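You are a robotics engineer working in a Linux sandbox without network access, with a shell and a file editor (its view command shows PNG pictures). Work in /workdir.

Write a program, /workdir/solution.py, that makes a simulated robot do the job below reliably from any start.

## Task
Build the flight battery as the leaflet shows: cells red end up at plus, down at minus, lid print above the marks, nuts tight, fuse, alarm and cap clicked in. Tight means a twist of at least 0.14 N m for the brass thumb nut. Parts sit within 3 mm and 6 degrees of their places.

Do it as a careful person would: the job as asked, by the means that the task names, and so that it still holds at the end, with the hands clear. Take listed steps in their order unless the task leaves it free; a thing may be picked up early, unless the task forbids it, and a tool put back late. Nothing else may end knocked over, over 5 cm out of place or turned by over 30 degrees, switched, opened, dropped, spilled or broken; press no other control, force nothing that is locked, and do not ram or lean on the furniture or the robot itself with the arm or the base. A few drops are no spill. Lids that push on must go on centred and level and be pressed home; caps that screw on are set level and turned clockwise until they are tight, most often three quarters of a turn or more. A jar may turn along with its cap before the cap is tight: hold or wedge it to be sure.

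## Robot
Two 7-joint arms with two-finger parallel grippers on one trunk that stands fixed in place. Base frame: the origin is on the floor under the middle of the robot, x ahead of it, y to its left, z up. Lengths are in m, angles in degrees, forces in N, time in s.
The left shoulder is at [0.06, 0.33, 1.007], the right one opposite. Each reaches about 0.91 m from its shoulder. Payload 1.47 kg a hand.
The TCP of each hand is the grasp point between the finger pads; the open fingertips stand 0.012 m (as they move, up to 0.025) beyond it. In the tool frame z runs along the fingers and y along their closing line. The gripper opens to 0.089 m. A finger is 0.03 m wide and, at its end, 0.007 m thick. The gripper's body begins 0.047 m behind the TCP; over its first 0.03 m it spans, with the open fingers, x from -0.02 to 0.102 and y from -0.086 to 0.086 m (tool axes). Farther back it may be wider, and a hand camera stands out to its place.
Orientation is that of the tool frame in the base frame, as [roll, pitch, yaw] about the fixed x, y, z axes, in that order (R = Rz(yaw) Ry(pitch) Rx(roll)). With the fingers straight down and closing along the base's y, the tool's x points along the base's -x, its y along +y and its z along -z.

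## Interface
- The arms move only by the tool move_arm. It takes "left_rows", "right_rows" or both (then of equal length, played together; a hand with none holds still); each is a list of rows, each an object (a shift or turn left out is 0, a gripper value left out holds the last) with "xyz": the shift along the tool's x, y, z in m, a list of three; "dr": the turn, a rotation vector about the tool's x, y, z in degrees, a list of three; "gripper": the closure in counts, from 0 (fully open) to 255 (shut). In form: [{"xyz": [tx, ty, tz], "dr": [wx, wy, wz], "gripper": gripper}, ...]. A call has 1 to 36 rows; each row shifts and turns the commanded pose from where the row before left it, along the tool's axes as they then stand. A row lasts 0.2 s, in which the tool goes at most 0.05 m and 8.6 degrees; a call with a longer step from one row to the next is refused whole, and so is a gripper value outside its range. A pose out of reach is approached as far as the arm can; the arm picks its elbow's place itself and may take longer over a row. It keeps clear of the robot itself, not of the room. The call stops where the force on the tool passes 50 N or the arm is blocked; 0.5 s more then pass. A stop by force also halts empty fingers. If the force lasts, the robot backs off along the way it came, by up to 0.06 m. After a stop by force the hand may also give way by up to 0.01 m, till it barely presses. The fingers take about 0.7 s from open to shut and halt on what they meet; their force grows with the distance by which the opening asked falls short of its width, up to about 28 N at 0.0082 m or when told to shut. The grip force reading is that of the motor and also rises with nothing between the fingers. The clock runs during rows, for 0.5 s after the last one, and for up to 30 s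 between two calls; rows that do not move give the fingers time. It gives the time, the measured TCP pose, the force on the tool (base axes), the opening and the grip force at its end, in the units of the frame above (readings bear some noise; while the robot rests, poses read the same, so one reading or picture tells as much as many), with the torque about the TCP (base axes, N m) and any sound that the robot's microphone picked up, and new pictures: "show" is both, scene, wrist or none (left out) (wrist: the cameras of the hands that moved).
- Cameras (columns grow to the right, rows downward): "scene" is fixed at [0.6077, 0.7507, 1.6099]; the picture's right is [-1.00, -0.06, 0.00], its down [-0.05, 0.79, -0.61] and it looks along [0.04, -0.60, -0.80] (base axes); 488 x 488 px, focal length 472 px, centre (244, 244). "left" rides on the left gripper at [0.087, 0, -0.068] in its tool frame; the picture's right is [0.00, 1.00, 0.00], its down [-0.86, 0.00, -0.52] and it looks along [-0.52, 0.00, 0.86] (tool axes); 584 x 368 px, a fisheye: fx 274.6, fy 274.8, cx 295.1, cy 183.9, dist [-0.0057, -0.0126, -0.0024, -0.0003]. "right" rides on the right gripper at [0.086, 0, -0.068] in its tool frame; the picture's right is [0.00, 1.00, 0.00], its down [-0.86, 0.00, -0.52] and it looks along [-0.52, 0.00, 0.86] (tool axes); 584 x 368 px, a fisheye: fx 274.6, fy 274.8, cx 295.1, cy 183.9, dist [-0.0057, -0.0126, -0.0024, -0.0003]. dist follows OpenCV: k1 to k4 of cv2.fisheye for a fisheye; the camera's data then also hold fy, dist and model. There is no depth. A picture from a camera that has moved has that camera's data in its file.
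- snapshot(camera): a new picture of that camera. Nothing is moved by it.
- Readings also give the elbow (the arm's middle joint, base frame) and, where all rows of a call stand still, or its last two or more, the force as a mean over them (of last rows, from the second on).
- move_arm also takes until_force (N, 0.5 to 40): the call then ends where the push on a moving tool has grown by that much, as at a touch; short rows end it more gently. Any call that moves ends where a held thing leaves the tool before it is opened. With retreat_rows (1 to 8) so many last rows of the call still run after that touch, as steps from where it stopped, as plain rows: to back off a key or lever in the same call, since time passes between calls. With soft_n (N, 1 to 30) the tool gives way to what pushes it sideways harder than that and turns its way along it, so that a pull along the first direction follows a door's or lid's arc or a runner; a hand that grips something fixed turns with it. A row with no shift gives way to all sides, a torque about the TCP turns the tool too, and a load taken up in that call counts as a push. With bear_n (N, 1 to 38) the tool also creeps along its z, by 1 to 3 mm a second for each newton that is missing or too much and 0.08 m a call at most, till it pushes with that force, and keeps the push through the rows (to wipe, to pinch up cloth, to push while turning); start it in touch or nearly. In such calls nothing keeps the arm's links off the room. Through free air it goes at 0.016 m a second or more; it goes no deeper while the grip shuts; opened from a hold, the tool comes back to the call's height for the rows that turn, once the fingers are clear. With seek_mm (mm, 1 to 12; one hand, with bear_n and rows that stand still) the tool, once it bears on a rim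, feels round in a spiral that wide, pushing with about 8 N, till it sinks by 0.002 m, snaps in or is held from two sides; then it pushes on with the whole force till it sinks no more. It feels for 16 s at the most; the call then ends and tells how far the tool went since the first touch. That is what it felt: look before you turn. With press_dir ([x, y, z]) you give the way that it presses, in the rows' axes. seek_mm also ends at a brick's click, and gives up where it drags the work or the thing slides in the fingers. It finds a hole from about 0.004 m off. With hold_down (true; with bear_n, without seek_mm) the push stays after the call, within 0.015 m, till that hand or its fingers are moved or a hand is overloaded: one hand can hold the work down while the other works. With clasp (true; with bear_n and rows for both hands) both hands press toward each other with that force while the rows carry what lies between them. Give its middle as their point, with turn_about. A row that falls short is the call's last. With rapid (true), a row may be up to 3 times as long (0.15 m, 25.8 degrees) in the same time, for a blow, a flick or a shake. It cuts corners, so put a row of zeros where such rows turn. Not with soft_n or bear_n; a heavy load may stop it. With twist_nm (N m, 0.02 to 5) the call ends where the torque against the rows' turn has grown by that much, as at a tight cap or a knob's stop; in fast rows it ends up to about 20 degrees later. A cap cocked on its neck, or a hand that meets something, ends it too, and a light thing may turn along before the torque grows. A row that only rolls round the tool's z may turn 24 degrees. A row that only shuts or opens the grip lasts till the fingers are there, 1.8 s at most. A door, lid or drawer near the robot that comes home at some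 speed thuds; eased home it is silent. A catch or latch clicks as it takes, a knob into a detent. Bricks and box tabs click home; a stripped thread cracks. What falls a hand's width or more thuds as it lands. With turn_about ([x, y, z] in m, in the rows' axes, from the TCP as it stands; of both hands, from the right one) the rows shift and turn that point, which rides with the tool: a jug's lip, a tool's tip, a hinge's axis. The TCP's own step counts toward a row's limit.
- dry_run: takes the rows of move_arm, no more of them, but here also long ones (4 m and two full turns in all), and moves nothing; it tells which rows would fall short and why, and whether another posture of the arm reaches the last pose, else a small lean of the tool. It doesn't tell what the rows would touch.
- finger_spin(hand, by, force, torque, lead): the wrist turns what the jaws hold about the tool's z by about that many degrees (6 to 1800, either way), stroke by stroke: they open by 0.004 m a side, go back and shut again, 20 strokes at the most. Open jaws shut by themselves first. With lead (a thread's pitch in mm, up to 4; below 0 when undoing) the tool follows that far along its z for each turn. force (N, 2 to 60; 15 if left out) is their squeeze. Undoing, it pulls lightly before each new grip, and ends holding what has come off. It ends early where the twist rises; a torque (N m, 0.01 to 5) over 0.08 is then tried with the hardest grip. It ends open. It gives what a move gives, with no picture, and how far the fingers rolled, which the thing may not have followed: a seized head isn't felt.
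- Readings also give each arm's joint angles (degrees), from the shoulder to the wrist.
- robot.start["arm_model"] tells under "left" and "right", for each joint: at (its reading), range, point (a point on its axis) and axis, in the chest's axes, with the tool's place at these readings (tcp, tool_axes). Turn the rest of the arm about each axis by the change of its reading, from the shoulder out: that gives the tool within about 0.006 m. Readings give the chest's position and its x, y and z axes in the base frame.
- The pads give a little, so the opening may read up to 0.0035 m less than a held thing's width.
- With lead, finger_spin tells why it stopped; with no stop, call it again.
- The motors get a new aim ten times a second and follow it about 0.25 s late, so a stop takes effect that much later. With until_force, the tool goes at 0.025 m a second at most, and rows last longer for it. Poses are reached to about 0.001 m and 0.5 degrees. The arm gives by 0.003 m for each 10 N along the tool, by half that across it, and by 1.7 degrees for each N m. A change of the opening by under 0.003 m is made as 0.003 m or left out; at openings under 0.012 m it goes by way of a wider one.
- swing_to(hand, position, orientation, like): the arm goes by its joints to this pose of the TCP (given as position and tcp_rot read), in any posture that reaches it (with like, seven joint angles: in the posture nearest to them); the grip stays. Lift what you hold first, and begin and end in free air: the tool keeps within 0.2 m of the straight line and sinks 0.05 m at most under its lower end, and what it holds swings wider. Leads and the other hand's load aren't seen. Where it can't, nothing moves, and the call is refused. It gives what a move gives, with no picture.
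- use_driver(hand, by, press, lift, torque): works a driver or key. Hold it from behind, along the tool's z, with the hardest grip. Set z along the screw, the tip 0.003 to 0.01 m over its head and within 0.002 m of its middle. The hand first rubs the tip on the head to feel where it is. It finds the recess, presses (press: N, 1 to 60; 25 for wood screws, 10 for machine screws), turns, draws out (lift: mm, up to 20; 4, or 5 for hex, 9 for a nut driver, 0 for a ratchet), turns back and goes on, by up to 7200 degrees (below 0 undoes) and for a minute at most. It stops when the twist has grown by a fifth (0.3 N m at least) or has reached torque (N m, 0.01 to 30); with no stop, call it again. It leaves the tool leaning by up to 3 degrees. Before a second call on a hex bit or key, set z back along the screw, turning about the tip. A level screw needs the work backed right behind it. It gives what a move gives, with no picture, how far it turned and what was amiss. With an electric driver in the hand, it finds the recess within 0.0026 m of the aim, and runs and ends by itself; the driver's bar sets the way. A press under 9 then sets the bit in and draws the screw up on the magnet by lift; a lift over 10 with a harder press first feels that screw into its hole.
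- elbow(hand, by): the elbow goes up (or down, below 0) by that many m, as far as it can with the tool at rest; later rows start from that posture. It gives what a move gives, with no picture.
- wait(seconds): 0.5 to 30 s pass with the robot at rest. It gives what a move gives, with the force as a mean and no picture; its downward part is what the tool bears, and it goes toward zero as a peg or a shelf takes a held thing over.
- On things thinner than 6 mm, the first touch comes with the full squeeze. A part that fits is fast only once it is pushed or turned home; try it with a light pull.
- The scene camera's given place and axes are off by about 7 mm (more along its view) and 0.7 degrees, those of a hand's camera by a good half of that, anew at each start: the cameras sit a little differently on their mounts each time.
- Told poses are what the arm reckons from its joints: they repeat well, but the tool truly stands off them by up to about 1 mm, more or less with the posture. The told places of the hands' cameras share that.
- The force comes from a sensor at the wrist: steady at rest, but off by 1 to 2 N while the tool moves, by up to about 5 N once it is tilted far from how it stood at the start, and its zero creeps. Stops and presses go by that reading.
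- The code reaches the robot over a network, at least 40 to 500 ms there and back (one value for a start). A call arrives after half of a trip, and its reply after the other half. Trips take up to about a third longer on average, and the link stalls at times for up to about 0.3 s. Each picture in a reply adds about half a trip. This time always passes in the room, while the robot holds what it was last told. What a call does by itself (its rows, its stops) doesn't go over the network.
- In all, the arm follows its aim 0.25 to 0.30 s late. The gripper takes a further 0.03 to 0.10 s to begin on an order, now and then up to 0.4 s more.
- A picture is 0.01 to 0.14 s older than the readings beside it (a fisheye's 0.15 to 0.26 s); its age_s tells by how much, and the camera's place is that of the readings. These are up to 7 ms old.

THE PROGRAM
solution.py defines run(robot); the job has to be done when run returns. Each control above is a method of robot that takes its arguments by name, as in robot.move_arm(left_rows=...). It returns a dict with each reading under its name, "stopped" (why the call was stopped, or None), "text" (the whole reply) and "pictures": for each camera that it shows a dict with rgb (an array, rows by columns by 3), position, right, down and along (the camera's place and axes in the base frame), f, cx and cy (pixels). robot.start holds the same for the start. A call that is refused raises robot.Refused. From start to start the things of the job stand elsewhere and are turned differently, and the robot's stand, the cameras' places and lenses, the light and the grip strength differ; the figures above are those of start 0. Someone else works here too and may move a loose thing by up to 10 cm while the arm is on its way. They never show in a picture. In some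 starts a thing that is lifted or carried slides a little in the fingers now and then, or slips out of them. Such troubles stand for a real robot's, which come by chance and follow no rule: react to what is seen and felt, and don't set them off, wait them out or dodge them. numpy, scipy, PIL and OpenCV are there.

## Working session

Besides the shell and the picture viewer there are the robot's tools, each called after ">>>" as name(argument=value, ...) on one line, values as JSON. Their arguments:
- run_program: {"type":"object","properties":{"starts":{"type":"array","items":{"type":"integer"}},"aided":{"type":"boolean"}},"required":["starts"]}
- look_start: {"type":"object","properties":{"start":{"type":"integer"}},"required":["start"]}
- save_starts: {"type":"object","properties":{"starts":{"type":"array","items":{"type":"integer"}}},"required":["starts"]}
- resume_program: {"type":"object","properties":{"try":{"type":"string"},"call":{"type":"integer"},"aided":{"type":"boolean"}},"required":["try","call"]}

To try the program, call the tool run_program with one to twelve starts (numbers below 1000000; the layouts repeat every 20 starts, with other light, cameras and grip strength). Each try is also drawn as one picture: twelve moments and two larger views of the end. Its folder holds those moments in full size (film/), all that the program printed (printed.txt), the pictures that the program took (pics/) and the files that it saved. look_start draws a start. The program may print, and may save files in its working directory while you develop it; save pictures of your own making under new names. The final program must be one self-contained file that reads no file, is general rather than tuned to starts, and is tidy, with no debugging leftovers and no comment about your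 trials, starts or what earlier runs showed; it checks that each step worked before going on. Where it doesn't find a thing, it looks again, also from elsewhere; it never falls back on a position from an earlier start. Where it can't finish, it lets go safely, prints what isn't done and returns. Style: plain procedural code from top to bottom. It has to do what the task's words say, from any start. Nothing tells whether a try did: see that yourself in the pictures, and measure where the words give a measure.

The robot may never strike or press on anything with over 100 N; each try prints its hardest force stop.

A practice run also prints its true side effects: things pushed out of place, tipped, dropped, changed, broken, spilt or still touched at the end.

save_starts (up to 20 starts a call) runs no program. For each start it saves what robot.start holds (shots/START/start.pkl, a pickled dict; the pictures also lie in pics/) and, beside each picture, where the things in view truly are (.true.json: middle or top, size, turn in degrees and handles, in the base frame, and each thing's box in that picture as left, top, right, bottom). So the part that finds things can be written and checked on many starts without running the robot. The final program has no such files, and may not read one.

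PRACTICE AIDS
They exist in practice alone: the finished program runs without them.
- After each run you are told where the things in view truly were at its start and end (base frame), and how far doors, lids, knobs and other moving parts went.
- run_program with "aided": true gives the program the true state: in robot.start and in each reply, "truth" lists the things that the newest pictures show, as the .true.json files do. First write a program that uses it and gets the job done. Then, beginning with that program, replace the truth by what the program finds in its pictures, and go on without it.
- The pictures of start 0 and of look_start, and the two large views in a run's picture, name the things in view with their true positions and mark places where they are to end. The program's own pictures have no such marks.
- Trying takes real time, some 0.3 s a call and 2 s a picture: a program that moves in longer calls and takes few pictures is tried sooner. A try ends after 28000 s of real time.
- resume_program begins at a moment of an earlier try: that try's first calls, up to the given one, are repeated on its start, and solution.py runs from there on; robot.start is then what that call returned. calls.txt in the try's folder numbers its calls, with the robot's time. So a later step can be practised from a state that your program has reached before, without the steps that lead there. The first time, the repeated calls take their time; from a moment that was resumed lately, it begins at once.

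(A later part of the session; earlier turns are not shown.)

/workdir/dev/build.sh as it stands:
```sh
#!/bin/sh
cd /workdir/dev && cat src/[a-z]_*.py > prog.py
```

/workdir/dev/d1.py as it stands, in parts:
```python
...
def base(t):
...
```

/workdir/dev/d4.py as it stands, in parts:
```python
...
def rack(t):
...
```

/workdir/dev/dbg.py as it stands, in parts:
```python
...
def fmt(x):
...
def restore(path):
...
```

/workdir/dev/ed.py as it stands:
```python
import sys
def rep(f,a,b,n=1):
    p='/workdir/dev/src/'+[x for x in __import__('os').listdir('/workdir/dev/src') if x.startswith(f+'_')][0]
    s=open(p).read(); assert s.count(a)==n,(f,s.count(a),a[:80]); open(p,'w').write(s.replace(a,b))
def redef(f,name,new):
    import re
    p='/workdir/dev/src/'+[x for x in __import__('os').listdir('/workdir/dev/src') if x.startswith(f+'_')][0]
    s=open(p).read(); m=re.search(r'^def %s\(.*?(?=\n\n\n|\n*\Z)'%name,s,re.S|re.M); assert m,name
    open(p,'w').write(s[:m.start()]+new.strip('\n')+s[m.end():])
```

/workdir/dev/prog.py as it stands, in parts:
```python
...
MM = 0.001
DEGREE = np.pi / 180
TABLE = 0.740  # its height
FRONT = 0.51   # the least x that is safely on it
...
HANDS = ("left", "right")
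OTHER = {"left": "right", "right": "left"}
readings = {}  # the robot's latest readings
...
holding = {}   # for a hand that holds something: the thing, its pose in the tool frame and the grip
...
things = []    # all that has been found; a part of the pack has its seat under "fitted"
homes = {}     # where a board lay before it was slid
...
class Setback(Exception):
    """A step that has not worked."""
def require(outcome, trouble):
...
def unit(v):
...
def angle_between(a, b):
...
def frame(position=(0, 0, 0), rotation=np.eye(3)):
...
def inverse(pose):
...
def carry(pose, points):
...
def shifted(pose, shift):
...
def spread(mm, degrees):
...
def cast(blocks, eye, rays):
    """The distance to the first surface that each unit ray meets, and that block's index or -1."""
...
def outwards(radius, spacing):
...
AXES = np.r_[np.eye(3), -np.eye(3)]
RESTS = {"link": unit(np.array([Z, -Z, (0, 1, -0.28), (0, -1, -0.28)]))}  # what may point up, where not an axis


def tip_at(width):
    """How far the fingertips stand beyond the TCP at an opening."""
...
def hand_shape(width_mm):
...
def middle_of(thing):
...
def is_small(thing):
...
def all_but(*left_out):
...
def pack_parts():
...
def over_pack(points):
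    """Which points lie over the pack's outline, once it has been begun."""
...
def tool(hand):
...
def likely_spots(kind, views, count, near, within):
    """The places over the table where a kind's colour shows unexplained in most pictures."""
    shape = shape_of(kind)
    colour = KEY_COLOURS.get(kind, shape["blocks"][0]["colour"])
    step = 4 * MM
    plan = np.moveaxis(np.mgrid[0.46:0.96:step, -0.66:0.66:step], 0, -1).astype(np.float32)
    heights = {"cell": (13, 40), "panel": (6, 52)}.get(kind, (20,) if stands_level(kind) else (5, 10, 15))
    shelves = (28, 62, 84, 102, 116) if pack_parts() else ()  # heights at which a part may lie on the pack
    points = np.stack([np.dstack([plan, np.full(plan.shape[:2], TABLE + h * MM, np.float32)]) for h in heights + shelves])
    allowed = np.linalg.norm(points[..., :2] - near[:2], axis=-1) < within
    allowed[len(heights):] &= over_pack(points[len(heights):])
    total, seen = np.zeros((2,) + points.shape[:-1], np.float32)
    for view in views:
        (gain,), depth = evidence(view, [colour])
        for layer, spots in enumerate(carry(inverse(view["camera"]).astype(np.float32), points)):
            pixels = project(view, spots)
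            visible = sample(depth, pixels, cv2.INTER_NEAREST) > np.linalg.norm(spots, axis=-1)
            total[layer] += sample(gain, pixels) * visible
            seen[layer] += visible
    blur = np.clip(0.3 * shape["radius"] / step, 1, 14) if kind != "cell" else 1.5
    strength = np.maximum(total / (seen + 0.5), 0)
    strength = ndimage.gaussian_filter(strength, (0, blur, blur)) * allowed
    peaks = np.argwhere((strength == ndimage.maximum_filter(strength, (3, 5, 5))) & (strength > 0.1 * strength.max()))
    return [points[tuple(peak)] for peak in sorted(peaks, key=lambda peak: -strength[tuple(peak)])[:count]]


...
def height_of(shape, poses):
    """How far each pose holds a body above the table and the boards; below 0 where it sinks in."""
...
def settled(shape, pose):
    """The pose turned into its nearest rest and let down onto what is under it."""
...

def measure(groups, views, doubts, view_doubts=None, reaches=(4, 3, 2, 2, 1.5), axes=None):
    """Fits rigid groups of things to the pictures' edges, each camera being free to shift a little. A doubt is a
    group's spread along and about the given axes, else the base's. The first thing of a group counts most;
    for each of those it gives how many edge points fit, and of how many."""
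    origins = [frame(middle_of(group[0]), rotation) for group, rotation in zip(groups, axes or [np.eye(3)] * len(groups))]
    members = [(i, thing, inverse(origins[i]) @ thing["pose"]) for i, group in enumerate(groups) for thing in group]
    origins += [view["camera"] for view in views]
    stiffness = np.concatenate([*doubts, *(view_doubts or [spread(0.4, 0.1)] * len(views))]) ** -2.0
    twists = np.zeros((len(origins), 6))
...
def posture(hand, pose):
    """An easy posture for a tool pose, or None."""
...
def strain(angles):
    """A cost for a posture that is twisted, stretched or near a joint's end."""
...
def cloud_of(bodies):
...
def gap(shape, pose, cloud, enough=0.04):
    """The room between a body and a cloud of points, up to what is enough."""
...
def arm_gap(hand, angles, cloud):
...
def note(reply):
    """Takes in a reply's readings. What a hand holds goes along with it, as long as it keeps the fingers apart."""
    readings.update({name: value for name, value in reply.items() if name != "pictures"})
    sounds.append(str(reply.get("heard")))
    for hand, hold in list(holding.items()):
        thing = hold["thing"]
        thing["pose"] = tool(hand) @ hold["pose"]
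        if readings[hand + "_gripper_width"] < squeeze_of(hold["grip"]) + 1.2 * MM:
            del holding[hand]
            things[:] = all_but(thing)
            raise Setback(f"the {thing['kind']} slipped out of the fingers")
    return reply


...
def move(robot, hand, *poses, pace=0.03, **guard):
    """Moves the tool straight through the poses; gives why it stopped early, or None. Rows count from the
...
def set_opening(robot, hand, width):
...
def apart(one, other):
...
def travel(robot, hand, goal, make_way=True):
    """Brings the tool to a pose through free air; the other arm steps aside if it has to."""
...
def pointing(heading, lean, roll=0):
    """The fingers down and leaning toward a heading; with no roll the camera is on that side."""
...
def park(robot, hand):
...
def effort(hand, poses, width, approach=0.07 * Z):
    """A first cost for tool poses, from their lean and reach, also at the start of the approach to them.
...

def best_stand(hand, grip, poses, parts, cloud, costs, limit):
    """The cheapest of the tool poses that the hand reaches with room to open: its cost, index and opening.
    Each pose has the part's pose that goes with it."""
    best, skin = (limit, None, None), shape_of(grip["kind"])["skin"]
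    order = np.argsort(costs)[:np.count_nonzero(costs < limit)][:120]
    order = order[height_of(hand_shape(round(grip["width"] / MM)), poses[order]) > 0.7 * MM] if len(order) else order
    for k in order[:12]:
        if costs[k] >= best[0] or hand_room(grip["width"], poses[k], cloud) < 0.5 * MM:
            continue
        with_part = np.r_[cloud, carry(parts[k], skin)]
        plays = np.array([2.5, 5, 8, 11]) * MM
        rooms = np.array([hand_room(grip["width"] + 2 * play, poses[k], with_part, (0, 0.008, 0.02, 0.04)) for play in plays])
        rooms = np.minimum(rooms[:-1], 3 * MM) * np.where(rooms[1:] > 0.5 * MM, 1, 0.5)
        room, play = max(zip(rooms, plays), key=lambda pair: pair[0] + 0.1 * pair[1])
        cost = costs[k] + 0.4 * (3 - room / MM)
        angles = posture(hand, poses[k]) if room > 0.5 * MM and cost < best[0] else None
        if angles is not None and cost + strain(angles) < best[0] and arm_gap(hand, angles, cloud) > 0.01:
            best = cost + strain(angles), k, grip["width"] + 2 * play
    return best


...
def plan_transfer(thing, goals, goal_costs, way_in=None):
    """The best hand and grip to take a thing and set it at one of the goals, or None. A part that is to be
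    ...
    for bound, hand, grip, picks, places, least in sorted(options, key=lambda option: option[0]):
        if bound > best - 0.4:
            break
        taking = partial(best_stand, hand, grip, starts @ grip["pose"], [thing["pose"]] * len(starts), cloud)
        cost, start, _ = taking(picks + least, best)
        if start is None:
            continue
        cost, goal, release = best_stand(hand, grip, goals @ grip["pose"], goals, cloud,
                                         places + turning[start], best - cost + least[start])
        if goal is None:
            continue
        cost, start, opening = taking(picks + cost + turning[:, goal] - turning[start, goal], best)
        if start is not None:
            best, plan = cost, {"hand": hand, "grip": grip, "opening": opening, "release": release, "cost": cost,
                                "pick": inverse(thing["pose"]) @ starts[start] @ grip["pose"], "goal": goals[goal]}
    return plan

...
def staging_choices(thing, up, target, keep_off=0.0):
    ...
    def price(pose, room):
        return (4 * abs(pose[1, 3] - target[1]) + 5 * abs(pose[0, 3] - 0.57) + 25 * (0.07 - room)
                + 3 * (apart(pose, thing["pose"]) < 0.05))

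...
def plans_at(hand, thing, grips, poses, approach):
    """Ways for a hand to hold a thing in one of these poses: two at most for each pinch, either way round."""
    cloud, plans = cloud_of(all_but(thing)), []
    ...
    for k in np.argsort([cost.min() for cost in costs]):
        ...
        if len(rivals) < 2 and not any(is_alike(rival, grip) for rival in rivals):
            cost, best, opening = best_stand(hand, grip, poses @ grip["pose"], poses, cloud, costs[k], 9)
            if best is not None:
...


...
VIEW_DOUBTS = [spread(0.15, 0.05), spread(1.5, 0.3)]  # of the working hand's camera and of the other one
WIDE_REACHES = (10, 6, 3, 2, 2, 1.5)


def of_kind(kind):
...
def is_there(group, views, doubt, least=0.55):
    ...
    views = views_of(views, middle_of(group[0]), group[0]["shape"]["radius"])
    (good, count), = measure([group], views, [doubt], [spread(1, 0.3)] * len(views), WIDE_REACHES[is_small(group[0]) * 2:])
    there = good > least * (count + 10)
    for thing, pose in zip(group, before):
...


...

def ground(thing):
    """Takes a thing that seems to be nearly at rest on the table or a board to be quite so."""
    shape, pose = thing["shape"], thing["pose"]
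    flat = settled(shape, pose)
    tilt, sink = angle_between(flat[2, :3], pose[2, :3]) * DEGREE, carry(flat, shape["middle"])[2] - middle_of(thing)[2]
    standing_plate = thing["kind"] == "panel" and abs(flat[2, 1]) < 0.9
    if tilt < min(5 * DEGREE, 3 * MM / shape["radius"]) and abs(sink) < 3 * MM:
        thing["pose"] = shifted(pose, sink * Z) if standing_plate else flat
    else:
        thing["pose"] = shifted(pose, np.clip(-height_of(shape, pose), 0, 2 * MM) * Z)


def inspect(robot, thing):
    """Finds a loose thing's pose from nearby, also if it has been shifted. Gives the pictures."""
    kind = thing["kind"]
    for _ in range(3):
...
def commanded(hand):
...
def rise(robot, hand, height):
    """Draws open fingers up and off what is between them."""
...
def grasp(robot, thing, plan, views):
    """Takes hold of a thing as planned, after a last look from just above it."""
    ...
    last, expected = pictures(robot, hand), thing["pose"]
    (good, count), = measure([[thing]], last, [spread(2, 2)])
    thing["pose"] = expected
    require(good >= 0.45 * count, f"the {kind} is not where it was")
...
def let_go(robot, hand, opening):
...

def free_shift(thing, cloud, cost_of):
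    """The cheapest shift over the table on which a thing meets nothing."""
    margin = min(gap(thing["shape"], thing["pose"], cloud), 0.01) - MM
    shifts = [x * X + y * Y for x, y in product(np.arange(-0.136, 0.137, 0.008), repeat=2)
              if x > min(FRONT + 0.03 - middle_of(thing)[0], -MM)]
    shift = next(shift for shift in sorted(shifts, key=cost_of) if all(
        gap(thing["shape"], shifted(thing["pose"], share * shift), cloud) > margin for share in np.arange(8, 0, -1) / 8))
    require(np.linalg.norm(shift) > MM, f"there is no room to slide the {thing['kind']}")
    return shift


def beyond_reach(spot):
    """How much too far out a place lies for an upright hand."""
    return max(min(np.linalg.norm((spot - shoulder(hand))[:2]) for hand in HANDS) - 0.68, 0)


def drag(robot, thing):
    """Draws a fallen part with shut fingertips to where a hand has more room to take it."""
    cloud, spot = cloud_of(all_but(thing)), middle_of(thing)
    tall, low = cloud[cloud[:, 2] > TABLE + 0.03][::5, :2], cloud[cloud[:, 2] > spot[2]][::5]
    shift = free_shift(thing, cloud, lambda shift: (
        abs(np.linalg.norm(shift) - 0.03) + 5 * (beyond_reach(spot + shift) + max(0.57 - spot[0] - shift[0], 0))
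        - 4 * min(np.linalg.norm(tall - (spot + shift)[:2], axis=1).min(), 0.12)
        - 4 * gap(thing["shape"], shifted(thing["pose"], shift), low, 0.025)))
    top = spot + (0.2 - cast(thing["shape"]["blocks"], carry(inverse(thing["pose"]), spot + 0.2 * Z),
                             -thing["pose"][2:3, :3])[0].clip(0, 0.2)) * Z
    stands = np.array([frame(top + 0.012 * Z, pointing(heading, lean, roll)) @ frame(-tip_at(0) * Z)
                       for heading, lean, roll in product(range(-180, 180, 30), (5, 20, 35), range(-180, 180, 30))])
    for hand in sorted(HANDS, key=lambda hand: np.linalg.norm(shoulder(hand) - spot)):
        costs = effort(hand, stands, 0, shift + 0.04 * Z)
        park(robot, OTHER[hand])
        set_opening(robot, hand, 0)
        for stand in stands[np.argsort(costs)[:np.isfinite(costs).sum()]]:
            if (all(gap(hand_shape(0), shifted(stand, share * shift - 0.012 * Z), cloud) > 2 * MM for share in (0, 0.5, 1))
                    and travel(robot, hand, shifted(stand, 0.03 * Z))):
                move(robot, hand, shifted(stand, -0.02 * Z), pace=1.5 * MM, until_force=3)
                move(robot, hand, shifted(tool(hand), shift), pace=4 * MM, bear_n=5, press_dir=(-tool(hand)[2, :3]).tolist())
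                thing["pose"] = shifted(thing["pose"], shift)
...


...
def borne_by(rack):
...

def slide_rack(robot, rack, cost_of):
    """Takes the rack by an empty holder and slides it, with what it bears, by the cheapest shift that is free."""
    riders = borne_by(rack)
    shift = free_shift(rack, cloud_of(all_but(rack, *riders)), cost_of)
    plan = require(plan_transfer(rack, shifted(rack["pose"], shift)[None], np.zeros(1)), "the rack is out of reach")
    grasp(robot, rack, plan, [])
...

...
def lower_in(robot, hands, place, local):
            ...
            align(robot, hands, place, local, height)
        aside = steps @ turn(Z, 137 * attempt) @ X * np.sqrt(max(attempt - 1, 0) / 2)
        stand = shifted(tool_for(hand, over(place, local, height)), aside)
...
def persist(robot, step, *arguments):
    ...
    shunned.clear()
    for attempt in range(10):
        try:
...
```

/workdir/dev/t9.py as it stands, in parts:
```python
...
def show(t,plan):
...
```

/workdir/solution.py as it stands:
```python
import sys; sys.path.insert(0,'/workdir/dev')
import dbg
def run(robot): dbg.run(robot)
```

```bash
cd /workdir/dev; python3 - <<'E'
from ed import *
rep('g','X * np.sqrt(max(attempt - 1, 0) / 2)','X * (max(attempt - 1, 0) / 2) ** 0.7')
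rep('c','np.mgrid[0.46:0.96:step','np.mgrid[0.486:0.96:step')
rep('b','''RESTS = {"link": unit(np.array([Z, -Z, (0, 1, -0.28), (0, -1, -0.28)]))}  # what may point up, where not an axis
''','''# What may point up as a part rests, where that isn't just any axis.
RESTS = {"link": unit(np.array([Z, -Z, (0, 1, -0.28), (0, -1, -0.28)])),
         **dict.fromkeys(("cell", "nut"), np.r_[[Z, -Z], outwards(1, 0.02)])}
''')
redef('f','ground','''
def ground(thing):
    """Takes a thing that seems to be nearly at rest on the table or a board to be quite so. One that has
    nothing to lean on may seem further off."""
    shape, pose = thing["shape"], thing["pose"]
    flat = settled(shape, pose)
    tilt, sink = angle_between(flat[2, :3], pose[2, :3]) * DEGREE, carry(flat, shape["middle"])[2] - middle_of(thing)[2]
    props = cloud_of(all_but(thing))
    alone = gap(shape, pose, props[props[:, 2] > carry(pose, shape["corners"])[:, 2].min() + 4 * MM]) > 4 * MM
    standing_plate = thing["kind"] == "panel" and abs(flat[2, 1]) < 0.9
    if max(tilt / (5 * DEGREE), tilt * shape["radius"] / (3 * MM), abs(sink) / (3 * MM)) < (2 if alone else 1):
        thing["pose"] = shifted(pose, sink * Z) if standing_plate else flat
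    else:
        thing["pose"] = shifted(pose, np.clip(-height_of(shape, pose), 0, 2 * MM) * Z)
''')
rep('f','''    (good, count), = measure([[thing]], last, [spread(2, 2)])
''','''    (good, count), = measure([[thing]], last, [spread(2, 2)], reaches=WIDE_REACHES[is_small(thing):])
''')
rep('f','reaches=WIDE_REACHES[is_small(thing):]','reaches=NARROW_REACHES if is_small(thing) else WIDE_REACHES')
rep('f','WIDE_REACHES = (10, 6, 3, 2, 2, 1.5)\n','')
rep('c','reaches=(4, 3, 2, 2, 1.5), axes=None','reaches=NARROW_REACHES, axes=None')
rep('c','''CROSS = ''','''NARROW_REACHES, WIDE_REACHES = (4, 3, 2, 2, 1.5), (10, 6, 3, 2, 2, 1.5)  # pixels searched for an edge, step by step
CROSS = ''')
rep('f','WIDE_REACHES[is_small(group[0]) * 2:])','\n                             NARROW_REACHES if is_small(group[0]) else WIDE_REACHES)')
rep('f','[spread(1, 0.3)] * len(views), \n','[spread(1, 0.3)] * len(views),\n')
# approach check
rep('e','''def best_stand(hand, grip, poses, parts, cloud, costs, limit):
    """The cheapest of the tool poses that the hand reaches with room to open: its cost, index and opening.
    Each pose has the part's pose that goes with it."""''','''def best_stand(hand, grip, poses, parts, cloud, costs, limit, approach=0.05 * Z):
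    """The cheapest of the tool poses that the hand reaches, from the approach on, with room to open: its cost,
    index and opening. Each pose has the part's pose that goes with it."""''')
rep('e','''        if angles is not None and cost + strain(angles) < best[0] and arm_gap(hand, angles, cloud) > 0.01:
''','''        if (angles is not None and cost + strain(angles) < best[0] and arm_gap(hand, angles, cloud) > 0.01
                and (above := posture(hand, shifted(poses[k], approach))) is not None and np.abs(above - angles).max() < 90):
''')
rep('e','''places + turning[start], best - cost + least[start])''','''places + turning[start], best - cost + least[start], approach)''')
rep('e','''poses, cloud, costs[k], 9)''','''poses, cloud, costs[k], 9, approach)''')
rep('e','''        return (4 * abs(pose[1, 3] - target[1]) + 5 * abs(pose[0, 3] - 0.57) + 25 * (0.07 - room)
                + 3 * (apart(pose, thing["pose"]) < 0.05))''','''        crosses = over_pack(np.linspace(thing["pose"], pose, 20)[:, :3, 3]).any()
        return (3 * abs(pose[1, 3] - target[1]) + 5 * abs(pose[0, 3] - 0.57) + 25 * (0.07 - room)
                + 3 * (apart(pose, thing["pose"]) < 0.05) + crosses)''')
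rep('d','''            things[:] = all_but(thing)
''','''            things[:] = things if "fitted" in thing else all_but(thing)
''')
redef('f','free_shift','''
def free_shift(thing, cloud, cost_of):
    """The cheapest shift over the table on which a thing meets nothing."""
    margin = min(gap(thing["shape"], thing["pose"], cloud), 0.01) - MM
    shifts = [x * X + y * Y for x, y in product(np.arange(-17, 18) * 8 * MM, repeat=2)
              if x > min(FRONT + 0.03 - middle_of(thing)[0], -MM)]
    return next(shift for shift in sorted(shifts, key=cost_of) if all(
        gap(thing["shape"], shifted(thing["pose"], share * shift), cloud) > margin for share in np.arange(8, 0, -1) / 8))


def slide(robot, thing, riders, cost_of):
    """Takes hold of a thing and slides it, with what it bears, by the cheapest shift that is free.
    Gives whether there was one."""
    shift = free_shift(thing, cloud_of(all_but(thing, *riders)), cost_of)
    plan = shift.any() and plan_transfer(thing, shifted(thing["pose"], shift)[None], np.zeros(1))
    if plan:
        grasp(robot, thing, plan, [])
        hand, before = plan["hand"], thing["pose"]
        move(robot, hand, shifted(commanded(hand), shift), pace=5 * MM, until_force=15)
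        for rider in riders:
            rider["pose"] = thing["pose"] @ inverse(before) @ rider["pose"]
        let_go(robot, hand, plan["release"])
    return bool(plan)


def make_room(robot, thing):
    """Slides the pack away from a part that has fallen beside it. Gives whether it did."""
    (base,), skin = of_kind("base"), cloud_of([thing])

    def cost_of(shift):
        pose = shifted(base["pose"], shift)
        astray = np.maximum(np.abs(pose[:2, 3] - (0.6, 0)) - (0.055, 0.1), 0).sum()
        return 0.3 * np.linalg.norm(shift) + 5 * astray - gap(base["shape"], pose, skin, 0.1)

    beside = gap(base["shape"], base["pose"], skin, 0.1) < 0.06 and skin[:, 2].min() < TABLE + 0.012
    return beside and slide(robot, base, [part for part in pack_parts() if part is not base], cost_of)
''')
redef('f','drag','''
def fingertip_on(spot, rotation):
    """The pose in which the shut fingers touch a spot with their lowest part."""
    corners = np.array(list(product((-15, 15), (-7, 7), [tip_at(0) / MM - 1]))) * MM
    weights = np.exp(-(corners @ rotation[2]) / (2 * MM))
    return frame(spot, rotation) @ frame(-weights @ corners / weights.sum())


def drag(robot, thing):
    """Draws a fallen part with shut fingertips to where a hand has more room to take it."""
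    cloud, spot = cloud_of(all_but(thing)), middle_of(thing)
    tall, low = cloud[cloud[:, 2] > TABLE + 0.03][::5, :2], cloud[cloud[:, 2] > spot[2]][::5]
    shift = free_shift(thing, cloud, lambda shift: (
        abs(np.linalg.norm(shift) - 0.03) + 5 * (beyond_reach(spot + shift) + max(0.57 - spot[0] - shift[0], 0))
        - 4 * min(np.linalg.norm(tall - (spot + shift)[:2], axis=1).min(), 0.12)
        - 4 * gap(thing["shape"], shifted(thing["pose"], shift), low, 0.025)))
    require(shift.any(), f"there is no room to draw the {thing['kind']} along")
    top = spot + (0.2 - cast(thing["shape"]["blocks"], carry(inverse(thing["pose"]), spot + 0.2 * Z),
                             -thing["pose"][2:3, :3])[0].clip(0, 0.2)) * Z
    stands = np.array([fingertip_on(top, pointing(heading, lean, roll)) for heading, lean, roll in
                       product(range(-180, 180, 20), (5, 20, 35, 50, 65), range(-180, 180, 30))])
    options = [(cost, hand, stand) for hand in HANDS
               for cost, stand in zip(effort(hand, frame(2 * MM * Z) @ stands, 0, shift + 0.04 * Z), stands) if cost < np.inf]
    for _, hand, stand in sorted(options, key=lambda option: option[0]):
        if all(gap(hand_shape(0), shifted(stand, share * shift), cloud) > 2 * MM for share in (0, 0.5, 1)):
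            park(robot, OTHER[hand])
            if readings[hand + "_gripper_width"] > 2 * MM:
                set_opening(robot, hand, 0)
            if travel(robot, hand, shifted(stand, 0.04 * Z)):
                move(robot, hand, shifted(stand, 0.012 * Z), pace=0.01)
                move(robot, hand, shifted(stand, -8 * MM * Z), pace=1.5 * MM, until_force=3)
                move(robot, hand, shifted(tool(hand), shift), pace=4 * MM, bear_n=5, press_dir=(-tool(hand)[2, :3]).tolist())
                thing["pose"] = shifted(thing["pose"], shift)
                return rise(robot, hand, 0.04)
    raise Setback(f"no hand gets at the {thing['kind']}")
''')
redef('g','slide_rack','''
def slide_rack(robot, rack, cost_of):
    homes.setdefault("rack", rack["pose"])
    require(slide(robot, rack, borne_by(rack), cost_of), "the rack cannot be slid")
''')
rep('g','''        else:
            drag(robot, thing)''','''        elif not make_room(robot, thing):
            drag(robot, thing)''')
rep('g','for attempt in range(10):','for attempt in range(12):')
E
sed -i 's/$/ make_room slide/' trace.txt; ./build.sh; cat > t38.py <<'E'
from t9 import *
import dbg, prog as P
P.grasp=lambda robot,t,plan,v: print('  grasp',show(t,plan),plan['grip']['spot']*1000,'to',plan['goal'][:2,3].round(3)) or 1/0
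def test(t):
    t0=time.time()
    try: print('  none',make_room(None,t))
    except ZeroDivisionError: pass
    print('  %.0fs'%(time.time()-t0))
for path,kind in (('032_start403/state1542.pkl','cap'),('031_start315/state0808.pkl','panel'),('031_start300/state0684.pkl','panel')):
    L=sorted(glob.glob('/workdir/runs/'+path[:13]+'state*')); f=min(L,key=lambda x:abs(int(x[-8:-4])-int(path[-8:-4]))); s=dbg.restore(f); holding.clear()
    t=min([t for t in of_kind(kind) if 'fitted' not in t],key=lambda t:abs(middle_of(t)[1])); print(f[-26:],s['name'],dbg.fmt(t),of_kind('base')[0]['pose'][:2,3]); test(t)
E
python3 t38.py; cat res2.sh
```

```text
032_start403/state1537.pkl advance cap[671.5 -31.5 748.6] up[-0.35  0.94  0.02] yaw-110.9 m0.67 f0.71 [0.62 0.01]
  grasp t0 l c4.2 Y lean 29>29 open 8/8 [87.  0. 46.] to [0.54 0.01]
  4s
031_start315/state0808.pkl advance panel[614.   29.7 784.4] up[-0.    0.16  0.99] yaw-89.8 m0.74 f0.82 [0.59 0.03]
  none False
  5s
031_start300/state0684.pkl advance panel[578.8  -2.8 784.8] up[-0.    0.26  0.97] yaw89.6 m0.85 f0.91 [0.61 0.  ]
  grasp t0 l c4.5 Y lean 30>30 open 8/2 [-87.   0.  46.] to [0.65 0.01]
  1s
#!/bin/bash
# res2.sh run_dir call kind : resume there and stop once that kind is all fitted
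cat > /workdir/solution.py <<EOT
import sys; sys.path.insert(0,'/workdir/dev')
import dbg, prog as P
def fix(r,s):
    if s['name']=='free_hands': P.free_hands(r)
    P.take_stock(r,0)
    for place in s['seats']:
        if place['kind']=='$3' and not any(t.get('fitted') is place for t in P.things): P.persist(r,P.advance,place)
    return True
def run(robot): dbg.run(robot,dbg.resume('/workdir/runs/$1/state$(printf %04d $2).pkl',fix))
EOT
```

```bash
cd /workdir; ls; ls dev dev/src; wc -l dev/src/*.py
```

```text
dev
pics
runs
shots
solution.py
start0
dev:
__pycache__
a.png
att.py
b.png
b.sh
brief.sh
build.sh
c.png
c.sh
cache
cal6.pkl
colours.pkl
d.png
d1.py
d2.py
d3.py
d4.py
dbg.py
dims.py
drop.sh
drops.py
e1.py
ed.py
fcal.pkl
finger.py
fitdims.py
full.sh
k.sh
kin.py
lib.py
off.py
prog.py
res.sh
res2.sh
sb.sh
sheet.py
sheet0.png
sheet1.png
sheet2.png
sheet3.png
sheet4.png
show.py
src
src_020
src_021
src_025
src_028
sw.py
t1.py
t10.py
t11.py
t12.py
t13.py
t14.py
t15.py
t16.py
t17.py
t18.py
t19.py
t2.py
t20.py
t21.py
t22.py
t23.py
t24.py
t25.py
t26.py
t27.py
t28.py
t29.py
t3.py
t30.py
t31.py
t32.py
t33.py
t34.py
t35.py
t36.py
t37.py
t38.py
t4.py
t5.py
t6.py
t7.py
t8.py
t9.py
trace.txt
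x1.py
x2.py
x3.py
x4.py
zb.py

dev/src:
a_geometry.py
b_shapes.py
c_vision.py
d_motion.py
e_grasps.py
f_handling.py
g_task.py
   250 dev/src/a_geometry.py
   149 dev/src/b_shapes.py
   522 dev/src/c_vision.py
   331 dev/src/d_motion.py
   298 dev/src/e_grasps.py
   433 dev/src/f_handling.py
   488 dev/src/g_task.py
  2471 total
```

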